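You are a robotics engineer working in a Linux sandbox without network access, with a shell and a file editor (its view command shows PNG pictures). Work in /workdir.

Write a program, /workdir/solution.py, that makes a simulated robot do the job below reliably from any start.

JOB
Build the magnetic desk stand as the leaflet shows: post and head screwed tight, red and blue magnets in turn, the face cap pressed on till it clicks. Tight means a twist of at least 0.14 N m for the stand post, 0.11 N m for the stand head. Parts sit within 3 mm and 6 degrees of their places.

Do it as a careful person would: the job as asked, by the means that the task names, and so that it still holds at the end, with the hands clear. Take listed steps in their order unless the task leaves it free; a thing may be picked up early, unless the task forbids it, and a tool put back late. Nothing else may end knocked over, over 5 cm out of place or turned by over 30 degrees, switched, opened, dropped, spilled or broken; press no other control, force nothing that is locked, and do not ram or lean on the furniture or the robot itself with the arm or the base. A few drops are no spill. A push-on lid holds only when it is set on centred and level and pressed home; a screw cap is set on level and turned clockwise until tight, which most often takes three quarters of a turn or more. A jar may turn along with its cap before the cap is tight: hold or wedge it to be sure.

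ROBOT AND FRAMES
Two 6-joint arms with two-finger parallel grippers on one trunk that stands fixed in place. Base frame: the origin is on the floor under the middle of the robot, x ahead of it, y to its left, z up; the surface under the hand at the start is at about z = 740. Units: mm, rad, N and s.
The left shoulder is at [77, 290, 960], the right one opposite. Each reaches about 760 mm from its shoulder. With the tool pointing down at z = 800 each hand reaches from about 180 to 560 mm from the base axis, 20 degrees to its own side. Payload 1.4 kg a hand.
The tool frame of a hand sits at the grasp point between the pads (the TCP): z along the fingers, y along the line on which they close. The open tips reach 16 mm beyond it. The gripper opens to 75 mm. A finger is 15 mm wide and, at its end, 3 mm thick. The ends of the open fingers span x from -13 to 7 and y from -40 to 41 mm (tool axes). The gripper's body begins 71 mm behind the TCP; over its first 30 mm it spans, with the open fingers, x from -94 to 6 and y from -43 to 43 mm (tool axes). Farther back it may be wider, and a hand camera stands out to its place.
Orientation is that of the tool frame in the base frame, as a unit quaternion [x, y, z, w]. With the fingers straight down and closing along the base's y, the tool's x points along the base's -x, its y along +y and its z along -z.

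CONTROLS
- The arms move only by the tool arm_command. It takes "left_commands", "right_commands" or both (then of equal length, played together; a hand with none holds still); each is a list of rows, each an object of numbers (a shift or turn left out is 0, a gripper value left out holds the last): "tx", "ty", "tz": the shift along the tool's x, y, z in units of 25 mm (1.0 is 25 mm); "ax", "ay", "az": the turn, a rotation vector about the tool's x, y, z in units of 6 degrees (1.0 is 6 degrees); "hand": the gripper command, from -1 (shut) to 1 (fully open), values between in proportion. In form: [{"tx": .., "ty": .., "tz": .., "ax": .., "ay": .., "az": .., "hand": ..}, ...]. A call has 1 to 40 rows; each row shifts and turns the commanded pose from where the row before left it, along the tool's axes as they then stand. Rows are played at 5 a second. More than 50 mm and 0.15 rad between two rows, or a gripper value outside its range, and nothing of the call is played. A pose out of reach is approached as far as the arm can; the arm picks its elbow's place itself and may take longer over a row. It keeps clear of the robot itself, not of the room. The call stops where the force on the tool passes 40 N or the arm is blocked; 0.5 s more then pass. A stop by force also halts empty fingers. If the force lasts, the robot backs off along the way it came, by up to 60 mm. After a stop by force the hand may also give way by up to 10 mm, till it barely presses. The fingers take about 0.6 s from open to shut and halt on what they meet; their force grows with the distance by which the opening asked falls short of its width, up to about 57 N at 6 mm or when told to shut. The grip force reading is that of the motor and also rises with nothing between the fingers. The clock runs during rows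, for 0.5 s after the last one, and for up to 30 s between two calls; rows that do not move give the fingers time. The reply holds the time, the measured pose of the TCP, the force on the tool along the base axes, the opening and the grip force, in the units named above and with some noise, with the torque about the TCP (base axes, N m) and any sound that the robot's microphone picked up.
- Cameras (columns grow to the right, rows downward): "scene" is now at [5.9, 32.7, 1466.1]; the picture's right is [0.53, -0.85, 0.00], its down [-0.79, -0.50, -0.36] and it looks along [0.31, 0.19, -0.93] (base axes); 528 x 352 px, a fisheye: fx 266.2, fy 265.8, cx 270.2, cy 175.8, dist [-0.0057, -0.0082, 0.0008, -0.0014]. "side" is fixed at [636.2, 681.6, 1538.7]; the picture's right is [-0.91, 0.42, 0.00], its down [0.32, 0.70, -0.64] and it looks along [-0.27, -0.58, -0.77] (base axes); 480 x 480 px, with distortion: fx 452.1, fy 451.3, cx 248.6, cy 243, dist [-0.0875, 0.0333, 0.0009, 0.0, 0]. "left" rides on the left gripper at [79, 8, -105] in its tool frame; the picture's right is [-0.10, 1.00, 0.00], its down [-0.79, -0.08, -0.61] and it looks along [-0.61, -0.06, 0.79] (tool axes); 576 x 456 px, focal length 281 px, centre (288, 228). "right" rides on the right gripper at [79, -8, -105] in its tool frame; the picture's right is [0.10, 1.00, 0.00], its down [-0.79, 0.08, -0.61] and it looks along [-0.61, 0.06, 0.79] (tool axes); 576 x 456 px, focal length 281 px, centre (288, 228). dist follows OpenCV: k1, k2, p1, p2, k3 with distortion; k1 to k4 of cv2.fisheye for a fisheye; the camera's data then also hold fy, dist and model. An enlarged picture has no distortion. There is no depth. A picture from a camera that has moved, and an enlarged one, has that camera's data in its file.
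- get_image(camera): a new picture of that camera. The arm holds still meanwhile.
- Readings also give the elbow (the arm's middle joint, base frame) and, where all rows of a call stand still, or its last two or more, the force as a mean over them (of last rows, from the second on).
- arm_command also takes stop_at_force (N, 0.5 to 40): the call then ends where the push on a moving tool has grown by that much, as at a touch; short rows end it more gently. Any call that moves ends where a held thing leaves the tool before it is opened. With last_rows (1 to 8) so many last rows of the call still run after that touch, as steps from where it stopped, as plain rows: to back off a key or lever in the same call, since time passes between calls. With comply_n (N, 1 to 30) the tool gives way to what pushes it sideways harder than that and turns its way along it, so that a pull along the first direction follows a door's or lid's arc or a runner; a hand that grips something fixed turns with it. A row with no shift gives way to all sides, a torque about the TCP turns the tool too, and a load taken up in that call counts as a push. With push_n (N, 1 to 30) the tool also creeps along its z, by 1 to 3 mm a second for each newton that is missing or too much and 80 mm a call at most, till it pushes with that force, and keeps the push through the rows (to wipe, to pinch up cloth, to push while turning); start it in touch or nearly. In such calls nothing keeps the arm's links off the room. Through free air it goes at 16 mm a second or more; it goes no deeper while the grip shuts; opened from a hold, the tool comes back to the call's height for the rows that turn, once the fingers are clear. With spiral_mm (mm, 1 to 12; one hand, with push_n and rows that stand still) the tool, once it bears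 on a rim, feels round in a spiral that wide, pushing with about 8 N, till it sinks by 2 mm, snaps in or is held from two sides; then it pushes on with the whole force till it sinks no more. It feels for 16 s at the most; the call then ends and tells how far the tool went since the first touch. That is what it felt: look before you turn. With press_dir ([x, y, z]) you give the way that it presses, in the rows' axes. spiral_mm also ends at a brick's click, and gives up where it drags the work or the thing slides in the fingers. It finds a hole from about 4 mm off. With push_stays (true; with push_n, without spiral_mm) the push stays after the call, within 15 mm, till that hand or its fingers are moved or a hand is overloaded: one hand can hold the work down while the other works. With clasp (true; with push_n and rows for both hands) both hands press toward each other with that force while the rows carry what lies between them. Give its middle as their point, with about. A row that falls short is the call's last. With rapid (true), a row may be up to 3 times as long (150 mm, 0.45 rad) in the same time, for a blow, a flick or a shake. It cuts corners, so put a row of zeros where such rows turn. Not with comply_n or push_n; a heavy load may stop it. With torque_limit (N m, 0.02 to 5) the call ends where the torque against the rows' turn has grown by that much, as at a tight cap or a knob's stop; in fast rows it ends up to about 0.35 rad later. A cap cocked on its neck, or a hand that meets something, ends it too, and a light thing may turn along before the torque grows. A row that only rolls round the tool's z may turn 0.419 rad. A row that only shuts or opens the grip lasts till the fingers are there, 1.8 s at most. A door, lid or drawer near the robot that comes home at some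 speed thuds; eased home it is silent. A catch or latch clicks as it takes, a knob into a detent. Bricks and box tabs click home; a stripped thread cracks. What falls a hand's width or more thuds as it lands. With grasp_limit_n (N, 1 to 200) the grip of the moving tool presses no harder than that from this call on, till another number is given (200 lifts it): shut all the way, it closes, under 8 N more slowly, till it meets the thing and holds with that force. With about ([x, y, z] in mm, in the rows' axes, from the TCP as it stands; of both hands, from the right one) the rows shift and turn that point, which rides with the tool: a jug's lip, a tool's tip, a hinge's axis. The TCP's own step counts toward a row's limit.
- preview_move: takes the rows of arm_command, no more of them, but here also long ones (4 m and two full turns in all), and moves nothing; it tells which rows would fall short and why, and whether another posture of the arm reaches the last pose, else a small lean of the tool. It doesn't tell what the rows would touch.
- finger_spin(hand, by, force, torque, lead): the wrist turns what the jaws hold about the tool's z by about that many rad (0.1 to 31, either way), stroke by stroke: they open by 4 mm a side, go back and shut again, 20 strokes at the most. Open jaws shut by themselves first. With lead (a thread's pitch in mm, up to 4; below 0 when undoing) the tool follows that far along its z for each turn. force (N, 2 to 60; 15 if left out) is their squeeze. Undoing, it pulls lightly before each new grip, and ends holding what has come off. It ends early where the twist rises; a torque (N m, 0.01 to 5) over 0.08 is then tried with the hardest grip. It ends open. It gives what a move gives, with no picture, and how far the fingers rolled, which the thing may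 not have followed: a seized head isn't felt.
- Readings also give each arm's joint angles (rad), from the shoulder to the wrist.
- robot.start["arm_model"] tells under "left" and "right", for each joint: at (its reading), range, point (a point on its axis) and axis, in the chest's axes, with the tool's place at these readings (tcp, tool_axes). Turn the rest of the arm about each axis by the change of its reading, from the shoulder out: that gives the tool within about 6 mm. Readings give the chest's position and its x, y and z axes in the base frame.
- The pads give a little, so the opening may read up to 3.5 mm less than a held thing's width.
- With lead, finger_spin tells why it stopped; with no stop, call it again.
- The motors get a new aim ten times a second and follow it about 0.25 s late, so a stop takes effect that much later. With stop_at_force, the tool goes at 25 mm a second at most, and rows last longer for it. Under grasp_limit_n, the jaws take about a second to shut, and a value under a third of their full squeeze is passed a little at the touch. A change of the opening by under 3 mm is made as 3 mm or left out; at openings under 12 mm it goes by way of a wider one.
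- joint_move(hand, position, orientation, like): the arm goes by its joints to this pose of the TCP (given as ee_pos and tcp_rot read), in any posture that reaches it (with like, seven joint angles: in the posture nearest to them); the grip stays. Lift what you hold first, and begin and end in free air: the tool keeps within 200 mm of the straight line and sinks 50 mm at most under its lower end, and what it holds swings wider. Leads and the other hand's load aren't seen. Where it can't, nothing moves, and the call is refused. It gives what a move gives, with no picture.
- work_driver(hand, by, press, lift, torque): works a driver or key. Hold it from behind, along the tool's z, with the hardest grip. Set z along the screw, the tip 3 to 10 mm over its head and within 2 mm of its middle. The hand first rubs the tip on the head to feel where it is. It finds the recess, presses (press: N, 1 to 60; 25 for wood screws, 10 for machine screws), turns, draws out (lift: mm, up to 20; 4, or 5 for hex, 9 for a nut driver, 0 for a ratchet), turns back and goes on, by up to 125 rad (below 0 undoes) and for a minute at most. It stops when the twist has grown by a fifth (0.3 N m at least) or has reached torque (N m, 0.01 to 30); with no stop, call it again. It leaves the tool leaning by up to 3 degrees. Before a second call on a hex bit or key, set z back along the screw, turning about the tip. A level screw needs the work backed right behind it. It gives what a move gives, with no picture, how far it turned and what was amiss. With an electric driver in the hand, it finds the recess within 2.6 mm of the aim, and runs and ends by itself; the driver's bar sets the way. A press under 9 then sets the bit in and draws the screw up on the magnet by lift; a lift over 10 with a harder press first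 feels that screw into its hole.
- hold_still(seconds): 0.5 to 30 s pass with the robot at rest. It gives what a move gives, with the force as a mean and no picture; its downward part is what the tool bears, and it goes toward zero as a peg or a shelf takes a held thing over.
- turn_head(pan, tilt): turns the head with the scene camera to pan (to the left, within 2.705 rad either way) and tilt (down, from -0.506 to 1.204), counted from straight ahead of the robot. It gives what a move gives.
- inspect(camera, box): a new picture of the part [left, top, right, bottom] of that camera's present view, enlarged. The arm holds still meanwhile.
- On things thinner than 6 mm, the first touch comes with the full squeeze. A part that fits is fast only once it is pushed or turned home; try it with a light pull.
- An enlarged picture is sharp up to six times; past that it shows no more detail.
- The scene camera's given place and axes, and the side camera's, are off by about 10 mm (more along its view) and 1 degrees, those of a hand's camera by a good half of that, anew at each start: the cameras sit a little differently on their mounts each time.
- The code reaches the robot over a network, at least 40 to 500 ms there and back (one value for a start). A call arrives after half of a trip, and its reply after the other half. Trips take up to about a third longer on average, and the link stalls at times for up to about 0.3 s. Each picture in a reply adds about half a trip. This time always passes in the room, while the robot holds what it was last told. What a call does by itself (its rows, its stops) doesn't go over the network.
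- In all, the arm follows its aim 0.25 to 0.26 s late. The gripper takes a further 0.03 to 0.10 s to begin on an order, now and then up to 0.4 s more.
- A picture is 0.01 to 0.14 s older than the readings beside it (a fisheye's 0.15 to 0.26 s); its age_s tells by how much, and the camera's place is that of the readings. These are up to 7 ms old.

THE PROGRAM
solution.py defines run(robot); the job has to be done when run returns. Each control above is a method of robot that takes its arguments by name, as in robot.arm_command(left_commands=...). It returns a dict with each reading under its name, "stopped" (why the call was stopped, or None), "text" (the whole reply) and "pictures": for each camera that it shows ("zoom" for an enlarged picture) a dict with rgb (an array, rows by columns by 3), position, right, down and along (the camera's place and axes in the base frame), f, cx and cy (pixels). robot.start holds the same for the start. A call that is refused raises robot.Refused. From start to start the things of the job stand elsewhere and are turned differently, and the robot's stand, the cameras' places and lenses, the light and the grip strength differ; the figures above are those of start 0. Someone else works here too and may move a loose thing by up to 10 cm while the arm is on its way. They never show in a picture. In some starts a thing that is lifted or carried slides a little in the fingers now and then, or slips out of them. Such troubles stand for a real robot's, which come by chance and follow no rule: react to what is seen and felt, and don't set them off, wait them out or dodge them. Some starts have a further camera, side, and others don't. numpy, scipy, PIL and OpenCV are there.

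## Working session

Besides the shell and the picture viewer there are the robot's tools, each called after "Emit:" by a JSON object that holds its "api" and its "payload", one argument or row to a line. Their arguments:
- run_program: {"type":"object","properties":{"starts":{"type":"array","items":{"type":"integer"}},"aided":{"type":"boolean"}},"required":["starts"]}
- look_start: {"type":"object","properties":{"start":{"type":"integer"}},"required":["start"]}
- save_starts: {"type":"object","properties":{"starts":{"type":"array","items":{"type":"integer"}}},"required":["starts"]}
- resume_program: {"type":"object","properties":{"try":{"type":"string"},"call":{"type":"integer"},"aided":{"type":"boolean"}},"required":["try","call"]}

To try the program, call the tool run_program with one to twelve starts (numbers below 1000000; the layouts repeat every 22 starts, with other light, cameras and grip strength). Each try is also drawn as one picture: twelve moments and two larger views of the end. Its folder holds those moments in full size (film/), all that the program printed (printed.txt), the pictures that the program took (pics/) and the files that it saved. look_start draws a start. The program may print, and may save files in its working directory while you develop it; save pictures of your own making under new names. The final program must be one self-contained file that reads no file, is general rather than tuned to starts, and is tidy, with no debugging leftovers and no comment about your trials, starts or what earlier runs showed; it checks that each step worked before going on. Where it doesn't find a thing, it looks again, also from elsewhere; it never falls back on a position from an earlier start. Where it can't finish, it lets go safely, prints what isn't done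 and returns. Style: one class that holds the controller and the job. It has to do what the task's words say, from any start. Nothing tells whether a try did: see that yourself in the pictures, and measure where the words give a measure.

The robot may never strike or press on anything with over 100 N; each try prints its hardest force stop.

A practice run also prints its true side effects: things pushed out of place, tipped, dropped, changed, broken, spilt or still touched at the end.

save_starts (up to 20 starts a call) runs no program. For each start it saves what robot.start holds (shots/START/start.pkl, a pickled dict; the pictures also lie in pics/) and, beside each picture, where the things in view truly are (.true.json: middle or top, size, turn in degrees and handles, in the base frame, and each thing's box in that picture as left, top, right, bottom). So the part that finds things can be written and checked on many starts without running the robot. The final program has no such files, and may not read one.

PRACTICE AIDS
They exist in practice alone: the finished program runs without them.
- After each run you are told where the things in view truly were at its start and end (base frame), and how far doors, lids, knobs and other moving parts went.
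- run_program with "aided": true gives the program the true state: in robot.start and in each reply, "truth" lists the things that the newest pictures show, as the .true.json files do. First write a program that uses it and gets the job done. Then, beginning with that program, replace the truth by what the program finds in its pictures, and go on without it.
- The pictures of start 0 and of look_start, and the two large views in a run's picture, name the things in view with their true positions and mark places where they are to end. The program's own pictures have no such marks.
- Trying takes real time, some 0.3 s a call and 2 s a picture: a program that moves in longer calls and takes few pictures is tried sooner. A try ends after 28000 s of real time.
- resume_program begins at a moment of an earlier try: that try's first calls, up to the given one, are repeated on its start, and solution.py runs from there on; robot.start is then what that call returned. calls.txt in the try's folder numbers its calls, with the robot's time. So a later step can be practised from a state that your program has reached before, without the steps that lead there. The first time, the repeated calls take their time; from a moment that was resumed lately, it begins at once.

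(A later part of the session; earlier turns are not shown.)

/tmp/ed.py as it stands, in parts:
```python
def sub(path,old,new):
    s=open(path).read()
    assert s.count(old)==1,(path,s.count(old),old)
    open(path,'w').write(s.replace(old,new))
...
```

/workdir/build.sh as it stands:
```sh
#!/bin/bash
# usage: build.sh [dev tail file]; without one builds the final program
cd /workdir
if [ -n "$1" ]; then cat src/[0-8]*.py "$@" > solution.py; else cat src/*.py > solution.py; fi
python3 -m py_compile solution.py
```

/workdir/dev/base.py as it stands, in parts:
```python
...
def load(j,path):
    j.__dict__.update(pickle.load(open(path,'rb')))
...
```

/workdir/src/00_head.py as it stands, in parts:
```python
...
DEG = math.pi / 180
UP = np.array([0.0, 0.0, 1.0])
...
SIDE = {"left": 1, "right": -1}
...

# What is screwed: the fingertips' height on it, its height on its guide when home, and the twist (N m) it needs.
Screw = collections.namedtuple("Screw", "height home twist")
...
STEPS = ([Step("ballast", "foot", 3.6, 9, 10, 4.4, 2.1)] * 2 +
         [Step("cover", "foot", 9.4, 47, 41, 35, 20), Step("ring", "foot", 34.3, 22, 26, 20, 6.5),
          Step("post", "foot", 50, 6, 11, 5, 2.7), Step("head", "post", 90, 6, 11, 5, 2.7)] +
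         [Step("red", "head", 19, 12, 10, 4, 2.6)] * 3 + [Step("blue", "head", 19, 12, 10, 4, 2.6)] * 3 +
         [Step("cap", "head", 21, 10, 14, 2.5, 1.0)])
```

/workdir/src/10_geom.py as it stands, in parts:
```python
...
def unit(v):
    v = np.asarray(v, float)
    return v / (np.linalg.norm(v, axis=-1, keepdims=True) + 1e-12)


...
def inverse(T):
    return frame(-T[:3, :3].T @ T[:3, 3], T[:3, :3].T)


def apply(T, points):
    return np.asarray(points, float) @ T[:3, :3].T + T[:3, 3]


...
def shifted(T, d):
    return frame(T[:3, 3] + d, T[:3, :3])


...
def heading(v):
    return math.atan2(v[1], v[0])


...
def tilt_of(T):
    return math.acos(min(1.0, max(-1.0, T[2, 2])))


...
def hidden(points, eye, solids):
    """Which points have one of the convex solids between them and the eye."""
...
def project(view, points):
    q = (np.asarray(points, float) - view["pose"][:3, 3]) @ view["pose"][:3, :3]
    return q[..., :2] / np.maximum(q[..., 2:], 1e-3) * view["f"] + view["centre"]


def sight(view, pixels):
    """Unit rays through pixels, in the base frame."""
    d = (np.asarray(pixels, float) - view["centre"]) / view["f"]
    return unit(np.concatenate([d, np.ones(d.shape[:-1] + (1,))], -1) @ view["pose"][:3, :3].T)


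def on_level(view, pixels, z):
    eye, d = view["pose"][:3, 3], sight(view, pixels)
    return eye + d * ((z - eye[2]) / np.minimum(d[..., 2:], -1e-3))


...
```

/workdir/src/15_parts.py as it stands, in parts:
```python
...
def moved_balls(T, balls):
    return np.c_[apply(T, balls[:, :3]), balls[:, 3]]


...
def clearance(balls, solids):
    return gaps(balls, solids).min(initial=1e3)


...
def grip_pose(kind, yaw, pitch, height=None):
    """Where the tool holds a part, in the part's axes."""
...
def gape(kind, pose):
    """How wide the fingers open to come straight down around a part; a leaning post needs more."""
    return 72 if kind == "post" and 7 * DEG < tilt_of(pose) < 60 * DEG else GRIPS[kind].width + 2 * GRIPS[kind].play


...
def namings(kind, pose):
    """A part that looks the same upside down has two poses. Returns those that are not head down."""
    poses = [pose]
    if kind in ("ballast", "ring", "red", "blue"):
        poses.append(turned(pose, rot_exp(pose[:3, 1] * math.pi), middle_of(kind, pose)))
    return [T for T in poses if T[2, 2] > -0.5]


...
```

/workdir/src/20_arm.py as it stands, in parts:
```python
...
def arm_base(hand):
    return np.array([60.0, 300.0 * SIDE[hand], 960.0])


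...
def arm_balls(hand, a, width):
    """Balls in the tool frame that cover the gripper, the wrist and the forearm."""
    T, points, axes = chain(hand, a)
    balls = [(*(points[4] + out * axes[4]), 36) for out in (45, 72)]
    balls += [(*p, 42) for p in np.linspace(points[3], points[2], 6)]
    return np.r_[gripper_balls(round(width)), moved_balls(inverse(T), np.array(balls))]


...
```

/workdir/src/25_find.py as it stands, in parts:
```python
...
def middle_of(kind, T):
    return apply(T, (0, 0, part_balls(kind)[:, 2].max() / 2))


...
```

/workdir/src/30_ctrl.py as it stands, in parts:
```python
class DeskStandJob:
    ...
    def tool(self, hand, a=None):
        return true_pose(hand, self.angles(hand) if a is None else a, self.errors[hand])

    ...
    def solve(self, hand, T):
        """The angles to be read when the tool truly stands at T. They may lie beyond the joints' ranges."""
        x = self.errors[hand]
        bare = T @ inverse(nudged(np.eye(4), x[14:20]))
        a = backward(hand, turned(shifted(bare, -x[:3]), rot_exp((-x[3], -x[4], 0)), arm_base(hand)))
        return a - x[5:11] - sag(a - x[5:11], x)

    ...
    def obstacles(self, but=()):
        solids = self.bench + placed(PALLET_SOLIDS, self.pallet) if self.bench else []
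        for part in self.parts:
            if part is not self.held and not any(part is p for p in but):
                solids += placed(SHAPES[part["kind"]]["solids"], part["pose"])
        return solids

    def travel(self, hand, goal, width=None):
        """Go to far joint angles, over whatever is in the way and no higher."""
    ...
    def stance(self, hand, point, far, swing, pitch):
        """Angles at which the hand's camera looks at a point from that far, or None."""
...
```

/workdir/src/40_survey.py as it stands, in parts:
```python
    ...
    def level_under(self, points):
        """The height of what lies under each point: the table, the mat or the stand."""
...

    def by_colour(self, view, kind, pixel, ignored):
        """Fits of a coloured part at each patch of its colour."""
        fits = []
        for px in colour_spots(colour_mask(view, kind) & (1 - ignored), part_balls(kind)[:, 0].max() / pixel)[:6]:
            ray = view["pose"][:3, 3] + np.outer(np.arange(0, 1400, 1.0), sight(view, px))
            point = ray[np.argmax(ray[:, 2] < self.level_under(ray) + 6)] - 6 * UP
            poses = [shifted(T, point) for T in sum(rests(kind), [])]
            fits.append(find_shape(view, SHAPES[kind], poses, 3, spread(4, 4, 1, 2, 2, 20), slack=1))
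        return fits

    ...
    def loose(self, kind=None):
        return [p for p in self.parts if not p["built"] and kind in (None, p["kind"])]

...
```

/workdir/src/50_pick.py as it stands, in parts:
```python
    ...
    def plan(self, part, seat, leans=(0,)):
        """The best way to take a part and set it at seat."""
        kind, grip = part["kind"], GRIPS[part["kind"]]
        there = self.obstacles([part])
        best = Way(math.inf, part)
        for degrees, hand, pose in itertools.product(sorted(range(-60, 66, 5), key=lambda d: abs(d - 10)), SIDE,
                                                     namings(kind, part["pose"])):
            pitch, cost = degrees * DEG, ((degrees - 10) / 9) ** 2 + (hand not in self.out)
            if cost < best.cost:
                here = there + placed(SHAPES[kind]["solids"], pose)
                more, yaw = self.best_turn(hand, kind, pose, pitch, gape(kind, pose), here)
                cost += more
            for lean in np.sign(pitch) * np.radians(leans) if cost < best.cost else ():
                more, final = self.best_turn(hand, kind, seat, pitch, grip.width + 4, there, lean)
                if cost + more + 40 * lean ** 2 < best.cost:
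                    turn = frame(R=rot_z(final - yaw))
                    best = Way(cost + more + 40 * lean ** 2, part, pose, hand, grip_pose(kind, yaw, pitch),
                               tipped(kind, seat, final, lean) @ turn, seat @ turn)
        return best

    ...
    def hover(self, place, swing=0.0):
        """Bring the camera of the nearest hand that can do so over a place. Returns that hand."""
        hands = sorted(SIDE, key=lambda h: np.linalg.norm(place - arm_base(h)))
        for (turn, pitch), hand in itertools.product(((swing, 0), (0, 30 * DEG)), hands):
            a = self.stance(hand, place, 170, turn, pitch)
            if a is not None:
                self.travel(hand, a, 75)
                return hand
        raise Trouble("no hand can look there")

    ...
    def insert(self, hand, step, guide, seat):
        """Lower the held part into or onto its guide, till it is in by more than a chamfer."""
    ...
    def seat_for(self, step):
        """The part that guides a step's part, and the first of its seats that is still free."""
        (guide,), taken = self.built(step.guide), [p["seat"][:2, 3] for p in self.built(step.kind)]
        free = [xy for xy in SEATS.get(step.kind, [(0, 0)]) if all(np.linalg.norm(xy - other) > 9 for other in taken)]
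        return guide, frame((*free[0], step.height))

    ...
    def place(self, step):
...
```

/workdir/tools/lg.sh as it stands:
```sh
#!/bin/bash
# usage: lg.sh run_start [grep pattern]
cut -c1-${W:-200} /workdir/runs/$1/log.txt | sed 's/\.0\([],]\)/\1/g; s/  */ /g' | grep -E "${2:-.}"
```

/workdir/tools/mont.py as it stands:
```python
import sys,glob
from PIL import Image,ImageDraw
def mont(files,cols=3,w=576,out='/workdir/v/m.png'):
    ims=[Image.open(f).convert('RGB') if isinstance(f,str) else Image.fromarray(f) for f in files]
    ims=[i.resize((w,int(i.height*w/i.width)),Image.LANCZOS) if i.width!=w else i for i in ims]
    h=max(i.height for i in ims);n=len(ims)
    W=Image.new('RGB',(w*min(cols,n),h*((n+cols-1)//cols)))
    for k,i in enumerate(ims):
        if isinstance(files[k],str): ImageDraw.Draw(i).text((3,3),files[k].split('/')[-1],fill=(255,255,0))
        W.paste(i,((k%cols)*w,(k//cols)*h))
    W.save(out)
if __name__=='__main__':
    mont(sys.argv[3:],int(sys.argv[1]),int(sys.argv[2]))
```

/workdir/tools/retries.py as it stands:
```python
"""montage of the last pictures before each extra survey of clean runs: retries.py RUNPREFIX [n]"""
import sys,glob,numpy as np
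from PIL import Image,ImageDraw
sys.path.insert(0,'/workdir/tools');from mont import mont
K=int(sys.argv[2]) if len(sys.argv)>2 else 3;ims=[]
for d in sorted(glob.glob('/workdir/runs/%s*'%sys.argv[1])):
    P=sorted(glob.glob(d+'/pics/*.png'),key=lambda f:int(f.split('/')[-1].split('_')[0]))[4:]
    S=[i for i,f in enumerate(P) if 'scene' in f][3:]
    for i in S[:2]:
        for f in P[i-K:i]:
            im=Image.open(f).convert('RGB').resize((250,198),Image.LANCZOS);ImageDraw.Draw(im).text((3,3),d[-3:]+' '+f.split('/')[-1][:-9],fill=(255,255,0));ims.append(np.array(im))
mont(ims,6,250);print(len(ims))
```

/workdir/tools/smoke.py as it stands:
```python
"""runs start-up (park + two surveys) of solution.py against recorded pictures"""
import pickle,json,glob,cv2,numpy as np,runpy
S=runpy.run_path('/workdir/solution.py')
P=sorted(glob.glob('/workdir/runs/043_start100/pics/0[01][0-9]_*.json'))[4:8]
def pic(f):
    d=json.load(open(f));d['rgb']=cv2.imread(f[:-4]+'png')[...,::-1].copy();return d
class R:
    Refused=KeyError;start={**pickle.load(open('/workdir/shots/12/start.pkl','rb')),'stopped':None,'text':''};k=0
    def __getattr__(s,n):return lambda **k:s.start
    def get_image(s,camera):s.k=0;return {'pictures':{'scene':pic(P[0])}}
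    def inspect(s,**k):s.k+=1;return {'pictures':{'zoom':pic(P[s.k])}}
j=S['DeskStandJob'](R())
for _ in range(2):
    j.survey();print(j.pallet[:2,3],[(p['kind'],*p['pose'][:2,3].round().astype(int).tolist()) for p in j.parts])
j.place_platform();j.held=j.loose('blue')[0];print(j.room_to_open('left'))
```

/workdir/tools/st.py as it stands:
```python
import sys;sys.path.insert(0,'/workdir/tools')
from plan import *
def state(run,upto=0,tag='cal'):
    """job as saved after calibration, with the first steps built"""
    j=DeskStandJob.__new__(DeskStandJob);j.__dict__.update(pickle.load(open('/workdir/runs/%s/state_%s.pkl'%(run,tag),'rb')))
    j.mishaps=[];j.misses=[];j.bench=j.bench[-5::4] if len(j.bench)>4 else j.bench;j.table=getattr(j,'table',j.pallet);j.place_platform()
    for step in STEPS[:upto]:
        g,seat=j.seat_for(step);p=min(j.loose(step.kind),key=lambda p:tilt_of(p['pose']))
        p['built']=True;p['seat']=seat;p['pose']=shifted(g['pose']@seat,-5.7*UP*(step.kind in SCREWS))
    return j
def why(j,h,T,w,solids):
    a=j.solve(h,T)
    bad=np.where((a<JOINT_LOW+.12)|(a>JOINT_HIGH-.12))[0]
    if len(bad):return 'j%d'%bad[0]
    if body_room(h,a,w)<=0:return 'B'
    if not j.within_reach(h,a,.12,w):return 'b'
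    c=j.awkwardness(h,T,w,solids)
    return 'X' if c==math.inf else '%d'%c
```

```bash
cd /workdir && cat > /tmp/a.py <<'E'
import sys;sys.path.insert(0,'/workdir/tools')
from st import *
j=state('049_start235',6)
print(j.pallet[:3,3],j.leaflet.round())
for p in j.loose('red'):
    g,seat=j.seat_for(STEPS[6])
    w=j.plan(p,g['pose']@seat)
    print(p['pose'][:3,3],apply(inverse(j.pallet),p['pose'][:3,3]),w.cost,w.hand)
p=j.loose('red')[0];pl=middle_of('red',p['pose'])
for h in SIDE:
  for far in (170,220,270,320):
    o=[]
    for sw in range(-90,91,15):
        a=j.stance(h,pl,far,sw*DEG,0)
        if a is None:o.append('  -  ')
        else:
            C=j.tool(h,a)@j.lens[h];d=pl-C[:3,3]
            o.append('%3d%s%d'%(np.linalg.norm(d),'H' if hidden(pl[None],C[:3,3],j.obstacles([p]))[0] else '/',np.degrees(np.arccos(unit(d)@C[:3,2]))))
    print(h,far,' '.join(o))
E
python3 /tmp/a.py
```

```text
[384.22  -7.29 752.  ] [[ 580. -155.  740.]
 [ 580. -155.  745.]
 [ 766. -155. 1012.]
 [ 834. -155.  743.]
 [ 580.  275.  740.]
 [ 580.  275.  745.]
 [ 766.  275. 1012.]
 [ 834.  275.  743.]]
[539.79 -43.26 740.  ] [155.66 -35.58 -12.  ] inf None
[554.59  68.35 740.  ] [170.18  76.06 -12.  ] 9.043849967477314 left
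[ 343.56 -273.69  752.  ] [ -39.99 -266.5     0.  ] 7.184464927774685 right
left 170   -     -     -     -     -     -     -     -     -     -     -     -     -  
left 220   -     -     -     -     -     -     -     -     -     -     -     -     -  
left 270   -     -     -   293/6 327/13   -     -     -     -     -     -     -     -  
left 320   -     -     -   320/0 340/3 381/10 388/11 388H11 388H11 390H15   -     -     -  
right 170   -     -     -     -     -     -     -   189/7 194/9 191/10   -     -     -  
right 220   -     -     -     -     -     -   308/18 220/0 220/0 220/0   -     -     -  
right 270   -     -     -     -     -   356/15 321/9 270/0 270/0 270/0 270/0   -     -  
right 320   -     -     -   390H15 381/10 370/8 333/2 320/0 320/0 320/0   -     -     -  
```

```bash
cd /workdir && sed -i 's/for i in S\[:2\]:/for i in S[:int(sys.argv[3]) if len(sys.argv)>3 else 2]:/' tools/retries.py && python3 tools/retries.py 050_start314 6 6 && cp v/m.png v/m1.png && python3 tools/retries.py '050_start3[012][1459]' 3 2
```

```text
30
27
```

View /workdir/v/m1.png

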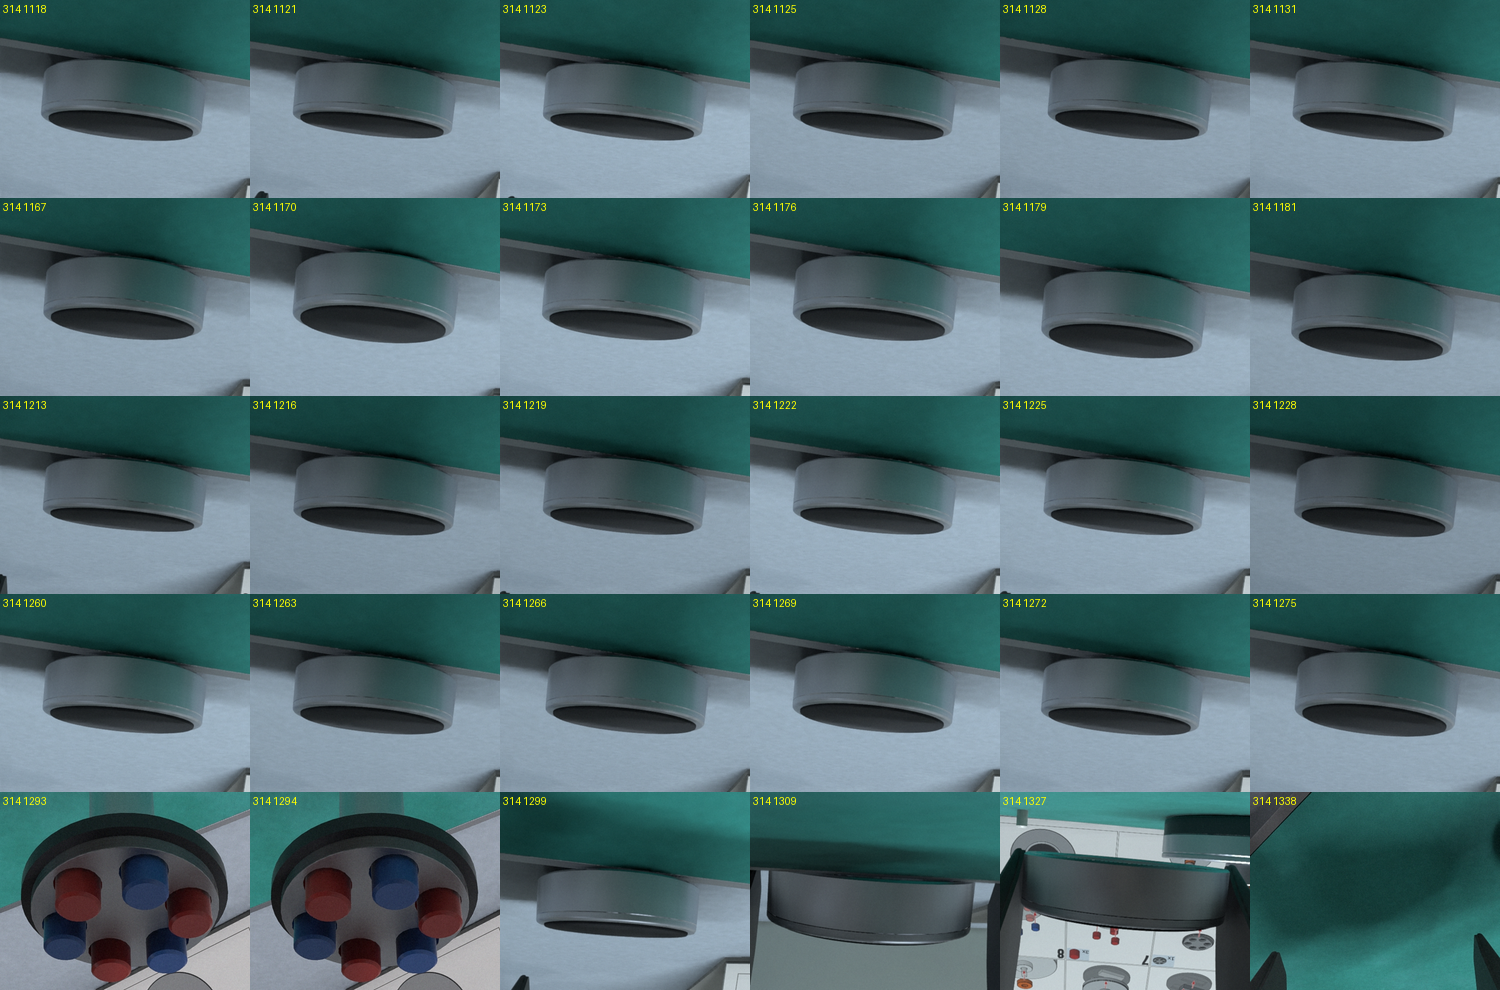

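View /workdir/v/m.png

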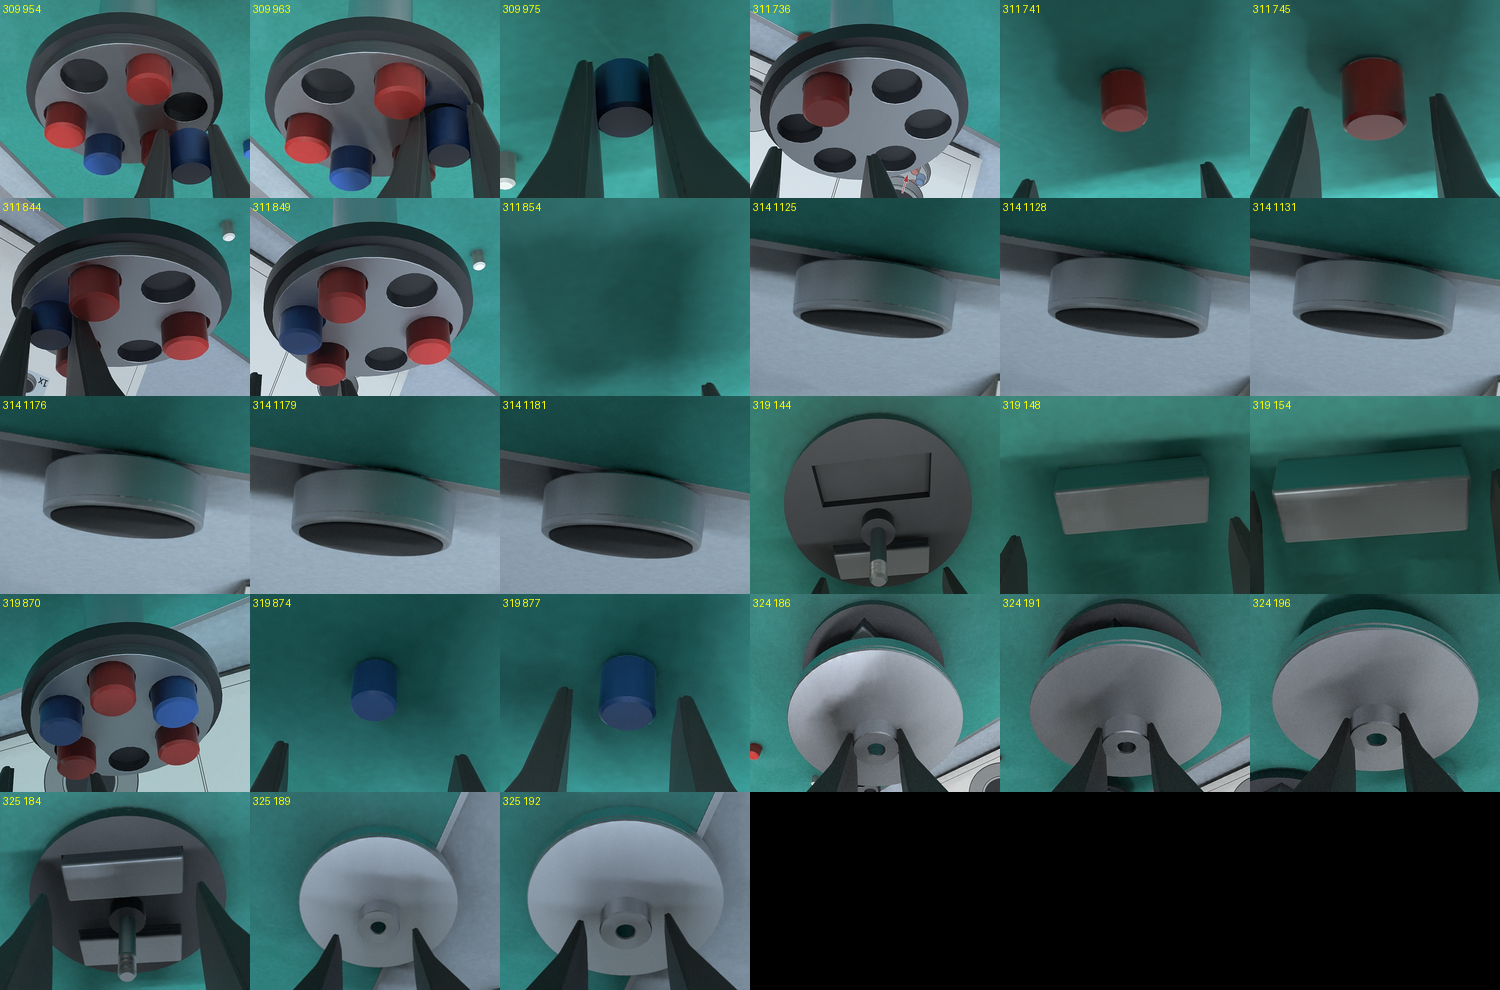

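```bash
cd /workdir && P=runs/050_start314/pics; ls $P/*.png | sed 's/.*\///' | sort -n | tail -28 | tr '\n' ' '; sed -n 1228,1334p runs/050_start314/calls.txt | awk '{printf "%s %.1f %s; ", $1, $2-t, substr($4,1,3); t=$2}'; echo; python3 tools/mont.py 4 360 $(ls $P/*.png | sed 's/.*\///' | sort -n | awk -F_ '$1>=1299' | grep zoom | sed "s|^|$P/|" | sed -n '1,7p;14,18p'); W=220 tools/lg.sh 049_start226 'PICK cap|STOCK v1 '; grep -h 'PICK cap' runs/0[34]*start{6,28,72,94,116,204,226}/log.txt 2>/dev/null | cut -c1-120
cat > /tmp/b.py <<'E'
import sys;sys.path.insert(0,'/workdir/tools')
from st import *
j=state('049_start226',12)
print(j.pallet[:3,3],j.leaflet.round()[[0,4]])
p=j.loose('cap')[0];print(p['pose'].round(2))
here=j.obstacles()
for pitch in range(20,66,5):
    print(pitch,' '.join('%3s'%why(j,'right',p['pose']@grip_pose('cap',y*DEG-heading(p['pose'][:3,0]),pitch*DEG),gape('cap',p['pose']),here) for y in range(-60,90,10)))
g,seat=j.seat_for(STEPS[12]);S=g['pose']@seat;there=j.obstacles([p])
print()
for pitch in range(20,66,5):
    print(pitch,' '.join('%3s'%why(j,'right',S@grip_pose('cap',y*DEG-heading(S[:3,0]),pitch*DEG),63,there) for y in range(-60,90,10)))
E
python3 /tmp/b.py
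```

```text
1286_zoom.png 1289_zoom.png 1290_zoom.png 1291_zoom.png 1292_zoom.png 1293_zoom.png 1294_zoom.png 1299_zoom.png 1309_zoom.png 1327_zoom.png 1338_zoom.png 1347_scene.png 1348_zoom.png 1349_zoom.png 1350_zoom.png 1353_zoom.png 1354_zoom.png 1355_zoom.png 1356_zoom.png 1357_zoom.png 1358_zoom.png 1361_zoom.png 1364_zoom.png 1374_zoom.png 1382_zoom.png 1384_zoom.png 1389_zoom.png 1392_zoom.png 1228 2571.4 arm; 1229 3.3 arm; 1230 0.2 ins; 1231 2.4 arm; 1232 1.5 arm; 1233 1.6 arm; 1234 1.7 arm; 1235 1.8 arm; 1236 1.5 arm; 1237 1.6 arm; 1238 1.5 arm; 1239 2.1 arm; 1240 0.2 ins; 1241 2.1 arm; 1242 1.5 arm; 1243 1.5 arm; 1244 1.5 arm; 1245 1.5 arm; 1246 1.5 arm; 1247 2.0 arm; 1248 1.5 arm; 1249 1.9 arm; 1250 1.7 arm; 1251 1.6 arm; 1252 1.5 arm; 1253 2.1 arm; 1254 2.1 arm; 1255 1.8 arm; 1256 6.5 arm; 1257 1.9 arm; 1258 0.2 ins; 1259 2.4 arm; 1260 3.3 arm; 1261 2.3 arm; 1262 1.1 arm; 1263 1.5 arm; 1264 2.8 arm; 1265 5.0 arm; 1266 5.4 arm; 1267 5.2 arm; 1268 3.9 arm; 1269 0.2 ins; 1270 1.6 arm; 1271 1.5 arm; 1272 2.9 arm; 1273 3.2 arm; 1274 5.2 arm; 1275 1.2 tur; 1276 1.3 hol; 1277 0.2 get; 1278 0.3 ins; 1279 0.3 ins; 1280 0.3 ins; 1281 7.0 arm; 1282 1.9 arm; 1283 0.2 ins; 1284 1.9 ins; 1285 1.9 ins; 1286 3.4 ins; 1287 1.8 ins; 1288 1.9 ins; 1289 5.5 arm; 1290 3.5 arm; 1291 0.3 ins; 1292 2.3 arm; 1293 2.2 arm; 1294 0.2 ins; 1295 2.0 arm; 1296 1.5 arm; 1297 1.5 arm; 1298 1.5 arm; 1299 2.1 arm; 1300 2.3 arm; 1301 3.5 arm; 1302 3.5 arm; 1303 1.7 arm; 1304 0.2 ins; 1305 4.8 arm; 1306 1.5 arm; 1307 1.5 arm; 1308 1.6 arm; 1309 1.4 arm; 1310 1.6 arm; 1311 1.5 arm; 1312 0.2 ins; 1313 5.9 arm; 1314 0.2 ins; 1315 3.7 arm; 1316 1.2 arm; 1317 1.5 arm; 1318 2.1 arm; 1319 0.2 ins; 1320 3.4 arm; 1321 2.4 arm; 1322 0.2 ins; 1323 3.1 arm; 1324 1.5 arm; 1325 1.5 arm; 1326 2.1 arm; 1327 1.7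 arm; 1328 1.5 arm; 1329 1.6 arm; 1330 1.5 arm; 1331 1.7 arm; 1332 2.3 arm; 1333 1.8 arm; 1334 4.9 arm; 
STOCK v1 foot(599,76) cover(596,425)t13 head(609,-47) cap(719,-218)t16 ballast(532,213) ballast(467,214) post(637,210) ring(491,345) red(511,-187) red(471,-56) red(394,138)t90 blue(688,-118) blue(451,-185) blue(394,26)t9
PICK cap right cost 67.10 pitch 60 lean 0 at [ 721. -220. 748.] calls 18 open 57.80 grasp [ 9.69 0. 19.01] # 1185
PICK cap left cost 9.04 pitch 30 lean 0 at [458. -35. 752.] calls 10 open 57.90 grasp [ 5.12 0. 20.03] # 1209
PICK cap right cost 101.49 pitch 65 lean 0 at [ 700. -187.  748.] calls 22 open 57.70 grasp [12.57 -0.   18.28] # 1023
PICK cap left cost 10.92 pitch 30 lean 0 at [433. -56. 752.] calls 13 open 57.70 grasp [ 5.25  0.   20.42] # 1048
PICK cap right cost 62.07 pitch 60 lean 0 at [ 710. -202.  747.] calls 17 open 57.80 grasp [10.77 -0.   18.81] # 1221
PICK cap left cost 14.73 pitch 35 lean 0 at [440. -28. 752.] calls 10 open 57.80 grasp [ 6.46  0.   20.32] # 1245
PICK cap right cost 67.20 pitch 60 lean 0 at [ 701. -191.  747.] calls 17 open 57.70 grasp [ 8.9  -0.   18.19] # 1563
PICK cap left cost 11.80 pitch 35 lean 0 at [ 434. -138.  752.] calls 10 open 57.70 grasp [ 6.72  0.   20.22] # 1587
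PICK cap right cost 74.00 pitch 60 lean 0 at [ 715. -199.  747.] calls 19 open 57.70 grasp [10.31  0.   18.58] # 1164
PICK cap left cost 8.96 pitch 30 lean 0 at [446. -26. 752.] calls 12 open 57.70 grasp [ 5.23  0.   20.37] # 1190
PICK cap left cost 7.96 pitch 30 lean 0 at [416.  -8. 752.] calls 9 open 57.70 grasp [ 6.43  0.   20.22] # 1220
PICK cap right cost 67.10 pitch 60 lean 0 at [ 721. -220.  748.] calls 18 open 57.80 grasp [ 9.69  0.   19.01] # 1185
PICK cap left cost 9.04 pitch 30 lean 0 at [458. -35. 752.] calls 10 open 57.90 grasp [ 5.12  0.   20.03] # 1209
[558.24  77.6  752.  ] [[ 829. -121.  740.]
 [ 741.  300.  740.]]
[[   0.97    0.      0.24  719.18]
 [   0.      1.     -0.01 -218.18]
 [  -0.24    0.01    0.97  747.21]
 [   0.      0.      0.      1.  ]]
20  j2  j2  j2  j2  j2  j2  j2  j2  j2  j2  j2  j2  j2  j2  j2
25  j2  j2  j2  j2  j2  j2  j2  j2  j2  j2  j2  j2  j2  j2  j2
30  j2  j2  j2  j2  j2  j2  j2  j2  j2  j2  j2  j2  j2  j2  j2
35  j2  j2  j2  j2  j2  j2  j2  j2  j2  j2  j2  j2  j2  j2  j2
40  j2  j2  j2  j2  j2  j2  j2  j2  j2  j2  j2  j2  j2  j2  j2
45  j2  j2  j2  j2  j2  j2  j2  j2  j2  j2  j2  j2  j2  j2  j2
50  j2  j2  j2  j2  j2  j2  j2  j2  j2  j2  j2  j2  j2  j2  j2
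55  j2  j2  j2  j2  j2  j2  j2  j2  j2  j2  j2  j2  j2  j2  j2
60  j2  j2  j2  j2  j2  j2  18  15  j2  j2  j2  j2  j2  j2  j2
65  j2  j2  j2  j2  j2   X   X   X   X   X  j2  j2  j2  j2  j2

20  j2  j2  j2  j2  j2  j2  j2  j2  j2  j2  j2  j2  j2  j2  j2
25  j2  j2  j2  j2  j2  j2  j2  j2  j2  j2  j2  j2  j2  j2  j2
30  j2  j2  j2  j2  j2  j2  j2  j2  j2  j2  j2  j2  j2  j2  j2
35  j2  j2  j2  j2  j2  j2  j2  j2  j2  j2  j2  j2  j2  j2  j2
40  j2  j2  j2  j2  j2  j2  j2  j2  j2  j2  j2  j2  j2  j2  j2
45  j2  j2  j2  j2  j2  j2  j2  j2  j2  j2  j2  j2  j2  j2  j2
50  j2  j2  j2  j2  j2  j2  j2  j2  23  16  16  23  j2  j2  j2
55  j2  j2  j2  j2  j2  j2  j2  27  21  20  20  21  27  j2  j2
60  j2  j2  j2  j2  j2  j2  51  44  44  44  44  44  45  52  j2
65  j2  j2  j2  j2  j2  98  81  80  80  80  80  80  80  82  j2
```

View /workdir/v/m.png

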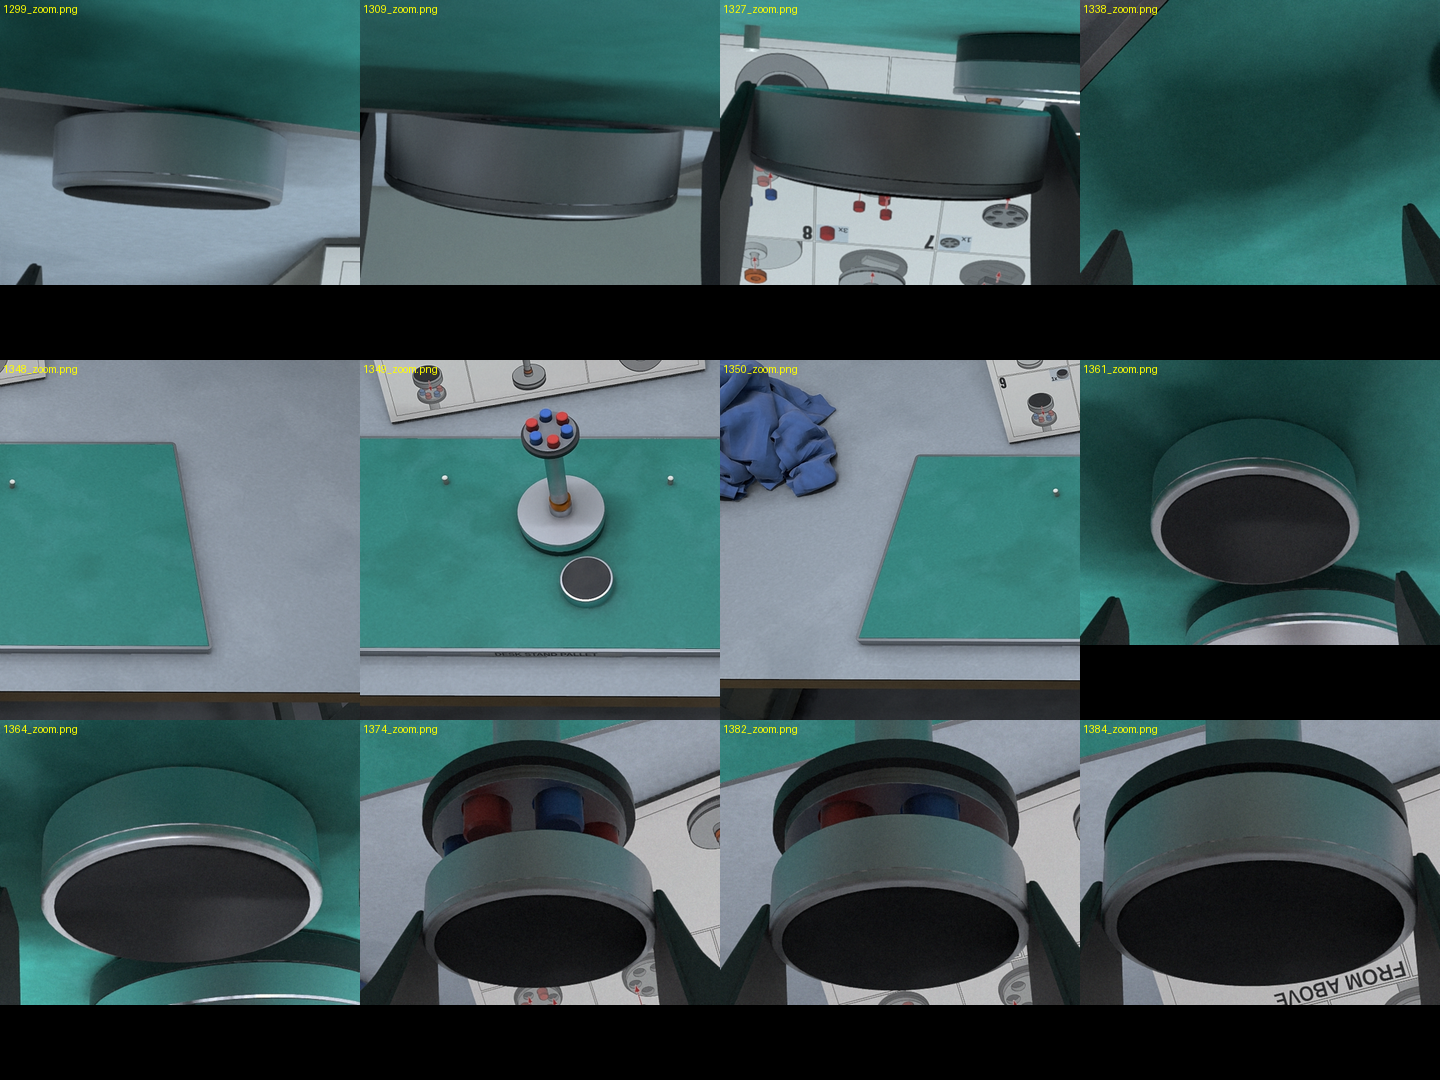

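```bash
cd /workdir && python3 -c "
import pickle;s=pickle.load(open('shots/6/start.pkl','rb'));m=s['arm_model']['right']
print(m if len(str(m))<1500 else str(m)[:1500])"; ls -d runs/*start{6,28,72,94,116,204,226}/state_cal.pkl 2>/dev/null; for r in $(ls -d runs/0[34]*start{6,28,72,94,116,226} 2>/dev/null); do echo $r; grep -B4 'PICK cap right' $r/log.txt | grep -E 'see|NOFIT' | cut -c1-100; done
cat > /tmp/c.py <<'E'
import sys;sys.path.insert(0,'/workdir/tools')
from st import *
import re
for f in sorted(sum([glob.glob('/workdir/runs/0[34]*start%d/state_cal.pkl'%n) for n in (6,28,72,94,116,226)],[])):
    run=f.split('/')[-2]
    try:j=state(run,12)
    except Exception as e:print(run,repr(e));continue
    p=j.loose('cap')[0];here=j.obstacles([p]);out=[]
    d=unit((p['pose'][:3,3]-arm_base('right'))*(1,1,0))
    for pitch in np.arange(55,68,2.5):
        T=p['pose']@grip_pose('cap',heading(d)-heading(p['pose'][:3,0]),pitch*DEG);a=j.solve('right',T)
        B=moved_balls(T,arm_balls('right',a,73));k=np.argmin([clearance(b[None],here) for b in B])
        ex=max([e for e in range(-40,40) if j.solve('right',shifted(T,e*d))[2]>.57])
        out.append('%.1f: ex %d room %.1f %s'%(pitch,ex,clearance(B,here),arm_balls('right',a,73)[k].round().astype(int)[[0,2]]))
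    print(run,'tilt %.0f'%(tilt_of(p['pose'])/DEG),' | '.join(out))
E
python3 /tmp/c.py
```

```text
{'at': [-0.43755, 0.10873, 0.0, 1.78233, 1.26903, 1.58668, -0.4208], 'range': [[-2.58309, 3.01942], [-1.53589, 2.05949], [0.0, 0.0], [0.03491, 3.05433], [-1.53589, 1.53589], [0.03491, 3.10669], [-2.05949, 2.05949]], 'point': [[60.0, -300.0, -40.9], [78.1, -308.5, 0.0], [78.1, -308.5, 0.0], [104.1, -320.6, 262.4], [331.8, -427.1, 242.3], [366.3, -443.3, 167.6], [329.7, -426.8, 133.0]], 'axis': [[0.0, 0.0, 1.0], [0.4237, 0.9058, 0.0], [0.0, 0.0, 0.0], [0.4237, 0.9058, 0.0], [0.4237, 0.9058, 0.0], [-0.9057, 0.4236, 0.0184], [-0.0234, -0.0067, -0.9997]], 'slides': [False, False, False, False, False, False, False], 'tcp': [282.7, -426.9, 3.1], 'tool_axes': [[-0.9996, 0.0166, 0.0233], [0.0165, 0.9998, -0.007], [-0.0234, -0.0067, -0.9997]]}
runs/030_start6/state_cal.pkl
runs/034_start6/state_cal.pkl
runs/037_start28/state_cal.pkl
runs/041_start72/state_cal.pkl
runs/043_start94/state_cal.pkl
runs/045_start116/state_cal.pkl
runs/049_start226/state_cal.pkl
runs/030_start6
runs/034_start6
runs/037_start28
 see v141 cap 0.77 [ 705.43 -186.08  747.18] tilt 13.65
 see v142 cap 0.61 [ 705.19 -185.19  746.99] tilt 12.33
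runs/041_start72
 see v190 cap 0.68 [ 714.11 -199.37  747.6 ] tilt 13.61
 see v191 cap 0.63 [ 715.47 -199.05  748.42] tilt 12.81
runs/043_start94
 see v264 cap 0.74 [ 700.27 -192.8   753.76] tilt 12.63
 see v265 cap 0.72 [ 703.95 -190.58  749.41] tilt 12.78
runs/044_start116
runs/045_start116
 see v177 cap 0.70 [ 714.   -204.06  747.87] tilt 13.37
 see v178 cap 0.69 [ 712.18 -204.19  747.22] tilt 12.42
runs/049_start226
 see v175 cap 0.75 [ 722.57 -220.16  749.51] tilt 12.90
 see v176 cap 0.63 [ 721.83 -219.65  749.8 ] tilt 12.61
030_start6 tilt 15 55.0: ex -21 room 8.1 [7 7] | 57.5: ex -11 room 7.8 [7 7] | 60.0: ex -1 room 7.6 [7 7] | 62.5: ex 8 room 3.1 [  84 -110] | 65.0: ex 17 room -3.3 [  84 -110] | 67.5: ex 26 room -9.7 [  84 -110]
034_start6 tilt 16 55.0: ex -24 room 8.5 [7 7] | 57.5: ex -14 room 8.3 [7 7] | 60.0: ex -4 room 8.0 [7 7] | 62.5: ex 5 room 5.5 [  84 -110] | 65.0: ex 14 room -0.8 [  84 -110] | 67.5: ex 23 room -7.2 [  84 -110]
037_start28 tilt 16 55.0: ex -23 room 8.3 [ 7 10] | 57.5: ex -13 room 8.2 [ 7 10] | 60.0: ex -3 room 8.2 [ 7 10] | 62.5: ex 6 room 6.1 [  84 -110] | 65.0: ex 15 room -0.3 [  84 -110] | 67.5: ex 24 room -6.7 [  84 -110]
041_start72 tilt 16 55.0: ex -19 room 8.6 [7 7] | 57.5: ex -9 room 8.3 [7 7] | 60.0: ex 0 room 8.0 [7 7] | 62.5: ex 9 room 6.3 [  84 -110] | 65.0: ex 18 room -0.0 [  84 -110] | 67.5: ex 27 room -6.4 [  84 -110]
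043_start94 tilt 14 55.0: ex -17 room 8.0 [7 7] | 57.5: ex -8 room 7.7 [7 7] | 60.0: ex 2 room 6.9 [  84 -110] | 62.5: ex 11 room 0.5 [  84 -110] | 65.0: ex 20 room -5.8 [  84 -110] | 67.5: ex 28 room -12.3 [  84 -110]
045_start116 tilt 14 55.0: ex -19 room 8.0 [7 7] | 57.5: ex -10 room 7.7 [7 7] | 60.0: ex 0 room 7.4 [  84 -110] | 62.5: ex 9 room 1.1 [  84 -110] | 65.0: ex 18 room -5.3 [  84 -110] | 67.5: ex 26 room -11.8 [  84 -110]
049_start226 tilt 14 55.0: ex -17 room 8.0 [7 7] | 57.5: ex -8 room 7.7 [7 7] | 60.0: ex 2 room 7.0 [  84 -110] | 62.5: ex 11 room 0.7 [  84 -110] | 65.0: ex 19 room -5.7 [  84 -110] | 67.5: ex 27 room -12.2 [  84 -110]
```

```bash
cd /workdir && cp -r src backup_050 && cat > /tmp/e.py <<'E'
import sys;sys.path.insert(0,'/workdir/tools')
from ed import sub
sub('src/50_pick.py','''        for degrees, hand, pose in itertools.product(sorted(range(-60, 66, 5), key=lambda d: abs(d - 10)), SIDE,
                                                     namings(kind, part["pose"])):
''','''        for degrees, hand, pose in itertools.product(PITCHES, SIDE, namings(kind, part["pose"])):
''')
sub('src/00_head.py','''# What is screwed:''','''# The pitches (degrees) of a grip, handiest first. At full stretch, few both reach and keep the camera off the mat.
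PITCHES = sorted([*range(-60, 60, 5), *np.arange(58.5, 67, 1.5)], key=lambda degrees: abs(degrees - 10))

# What is screwed:''')
sub('src/50_pick.py','''        """Bring the camera of the nearest hand that can do so over a place. Returns that hand."""
        hands = sorted(SIDE, key=lambda h: np.linalg.norm(place - arm_base(h)))
        for (turn, pitch), hand in itertools.product(((swing, 0), (0, 30 * DEG)), hands):
            a = self.stance(hand, place, 170, turn, pitch)
            if a is not None:
                self.travel(hand, a, 75)
                return hand
''','''        """Bring a hand's camera to where it has a free view of a place, as near as it can. Returns that hand."""
        hands = sorted(SIDE, key=lambda h: np.linalg.norm(place - arm_base(h)))
        sides = [(swing, 0), (0, 30 * DEG)] + [(turn * DEG, 0) for turn in (20, -20, 45, -45, 70, -70)]
        for far, (turn, pitch), hand in itertools.product((170, 240, 320), sides, hands):
            a = self.stance(hand, place, far, turn, pitch)
            eye = None if a is None else (self.tool(hand, a) @ self.lens[hand])[:3, 3]
            if a is not None and not hidden((place + 50 * unit(eye - place))[None], eye, self.obstacles())[0]:
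                self.travel(hand, a, 75)
                return hand
''')
sub('src/40_survey.py','''            ray = view["pose"][:3, 3] + np.outer(np.arange(0, 1400, 1.0), sight(view, px))
            point = ray[np.argmax(ray[:, 2] < self.level_under(ray) + 6)] - 6 * UP
            poses''','''            point = on_level(view, px, self.level_at(view, kind, px, pixel) + 6) - 6 * UP
            poses''')
sub('src/40_survey.py','''    def by_colour(''','''    def level_at(self, view, kind, px, pixel):
        """The height of what a small part lies on that shows at a pixel: as before, or the first that could bear it."""
        for part in self.loose(kind):
            middle = middle_of(kind, part["pose"])
            if np.linalg.norm(project(view, middle) - px) < 8 / pixel:
                return self.level_under(middle)
        ray = view["pose"][:3, 3] + np.outer(np.arange(0, 1400, 1.0), sight(view, px))
        levels = self.level_under(ray)
        return levels[np.argmax(ray[:, 2] < levels + 10)]

    def by_colour(''')
E
python3 /tmp/e.py && ./build.sh && python3 tools/smoke.py && awk 'length>120' src/*.py; cat tools/sv.py; cat tools/restock.py
```

```text
[506.84130859  -6.54385376] [('foot', 548, -7), ('cover', 602, 339), ('head', 546, -195), ('cap', 670, -272), ('ballast', 478, 129), ('ballast', 412, 129), ('post', 583, 128), ('ring', 434, 259), ('red', 450, -241), ('red', 465, -273), ('red', 372, -185), ('blue', 405, -272), ('blue', 401, -235), ('blue', 341, 9)]
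[506.92665406  -6.45855454] [('foot', 548, -7), ('cover', 602, 339), ('head', 546, -195), ('cap', 669, -272), ('ballast', 478, 128), ('ballast', 412, 129), ('post', 583, 128), ('ring', 434, 259), ('red', 465, -273), ('red', 450, -241), ('red', 372, -185), ('blue', 405, -272), ('blue', 401, -235), ('blue', 341, 9)]
4
import sys,time;sys.path.insert(0,'/workdir/tools')
from vis import *
exec(compile(''.join(open(f).read() for f in sorted(glob.glob('/workdir/src/[3-8]*.py'))),'ctrl','exec'))
from tiles import tiles
KIND={'stand foot':'foot','ballast weight':'ballast','foot cover':'cover','trim ring':'ring','stand post':'post','stand head':'head','red magnet':'red','blue magnet':'blue','face cap':'cap'}
class Fake:
    def __init__(s,n):s.W,s.T=tiles(n);s.T=list(s.T)
    def turn_head(s,**k):pass
    def hold_still(s,**k):pass
    def get_image(s,**k):return {'pictures':{'scene':s.W}}
    def inspect(s,**k):return {'pictures':{'zoom':s.T.pop(0)}}
ims=[]
for n in map(int,sys.argv[1:]):
    j=DeskStandJob.__new__(DeskStandJob);j.robot=Fake(n);j.park=lambda h:0;j.pallet=None;j.out=set();j.foot=None;j.parts=[];j.held=None;j.optics={'scene':(266,np.array([528,352.]))}
    t=time.time();v=j.overview();j.find_bench(v);t1=time.time();j.take_stock(v)
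    tr=truth(n%22);c=next(np.array(x['centre']) for x in tr if 'pallet' in x['name'])
    D=frame((*c[:2],MAT))@inverse(j.pallet);out=[]
    for p in j.parts:
        m=middle_of(p['kind'],D@p['pose']);cand=[x for x in tr if KIND.get(x['name'])==p['kind']]
        x=min(cand,key=lambda x:np.linalg.norm(x['centre']-m),default=dict(centre=m*0,tilt=0));e=m-x['centre']
        sh=fit_shape(v,SHAPES[p['kind']],p['pose'],(p['pose'],spread(*[.1]*6)),(2,))[2]
        out.append('%s %.2f'%(p['kind'],sh)+(' e%s'%e.round(0) if np.abs(e).max()>3 else '')+(' t%d/%d'%(tilt_of(p['pose'])/DEG,x['tilt']) if max(tilt_of(p['pose'])/DEG,x['tilt'])>6 else ''))
    print(n,len(j.parts),'%.1f+%.1fs'%(t1-t,time.time()-t1),(j.pallet[:3,3]-c)[:2],'%.1f'%(heading(j.pallet[:3,0])/DEG),'leaf',apply(D,j.leaflet[[0,4]].mean(0))[:2],'|',', '.join(out))
    im=draw(v,[(SHAPES[p['kind']],p['pose']) for p in j.parts]+[(MAT_SHAPE,j.pallet)])
    cv2.polylines(im,[cv2.convexHull(project(v,j.leaflet).astype(np.int32))],True,(255,0,0));ims.append(im)
mont(ims,2,900)
import sys,re;sys.path.insert(0,'/workdir/tools')
from st import *
def restock(run,i,upto):
    j=state(run,upto);v=load_view(run,i)
    if upto or i>3:j.see_stand(v,j.foot,110)
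    j.parts=j.built() if upto or i>3 else []
    if not j.parts:j.foot=None
    t=time.time();j.take_stock(v)
    return j,v,time.time()-t
if __name__=='__main__':
    for a in sys.argv[2:]:
        run,i,u=a.split(':');j,v,t=restock(run,int(i),int(u))
        print(a,' '.join('%s%s%s'%(p['kind'],tuple(int(x) for x in middle_of(p['kind'],p['pose'])[:2]),'t%d'%(tilt_of(p['pose'])/DEG) if tilt_of(p['pose'])>.1 else '') for p in j.loose() if re.match(sys.argv[1],p['kind'])),len(j.loose()),'%.0fs'%t,flush=True)
```

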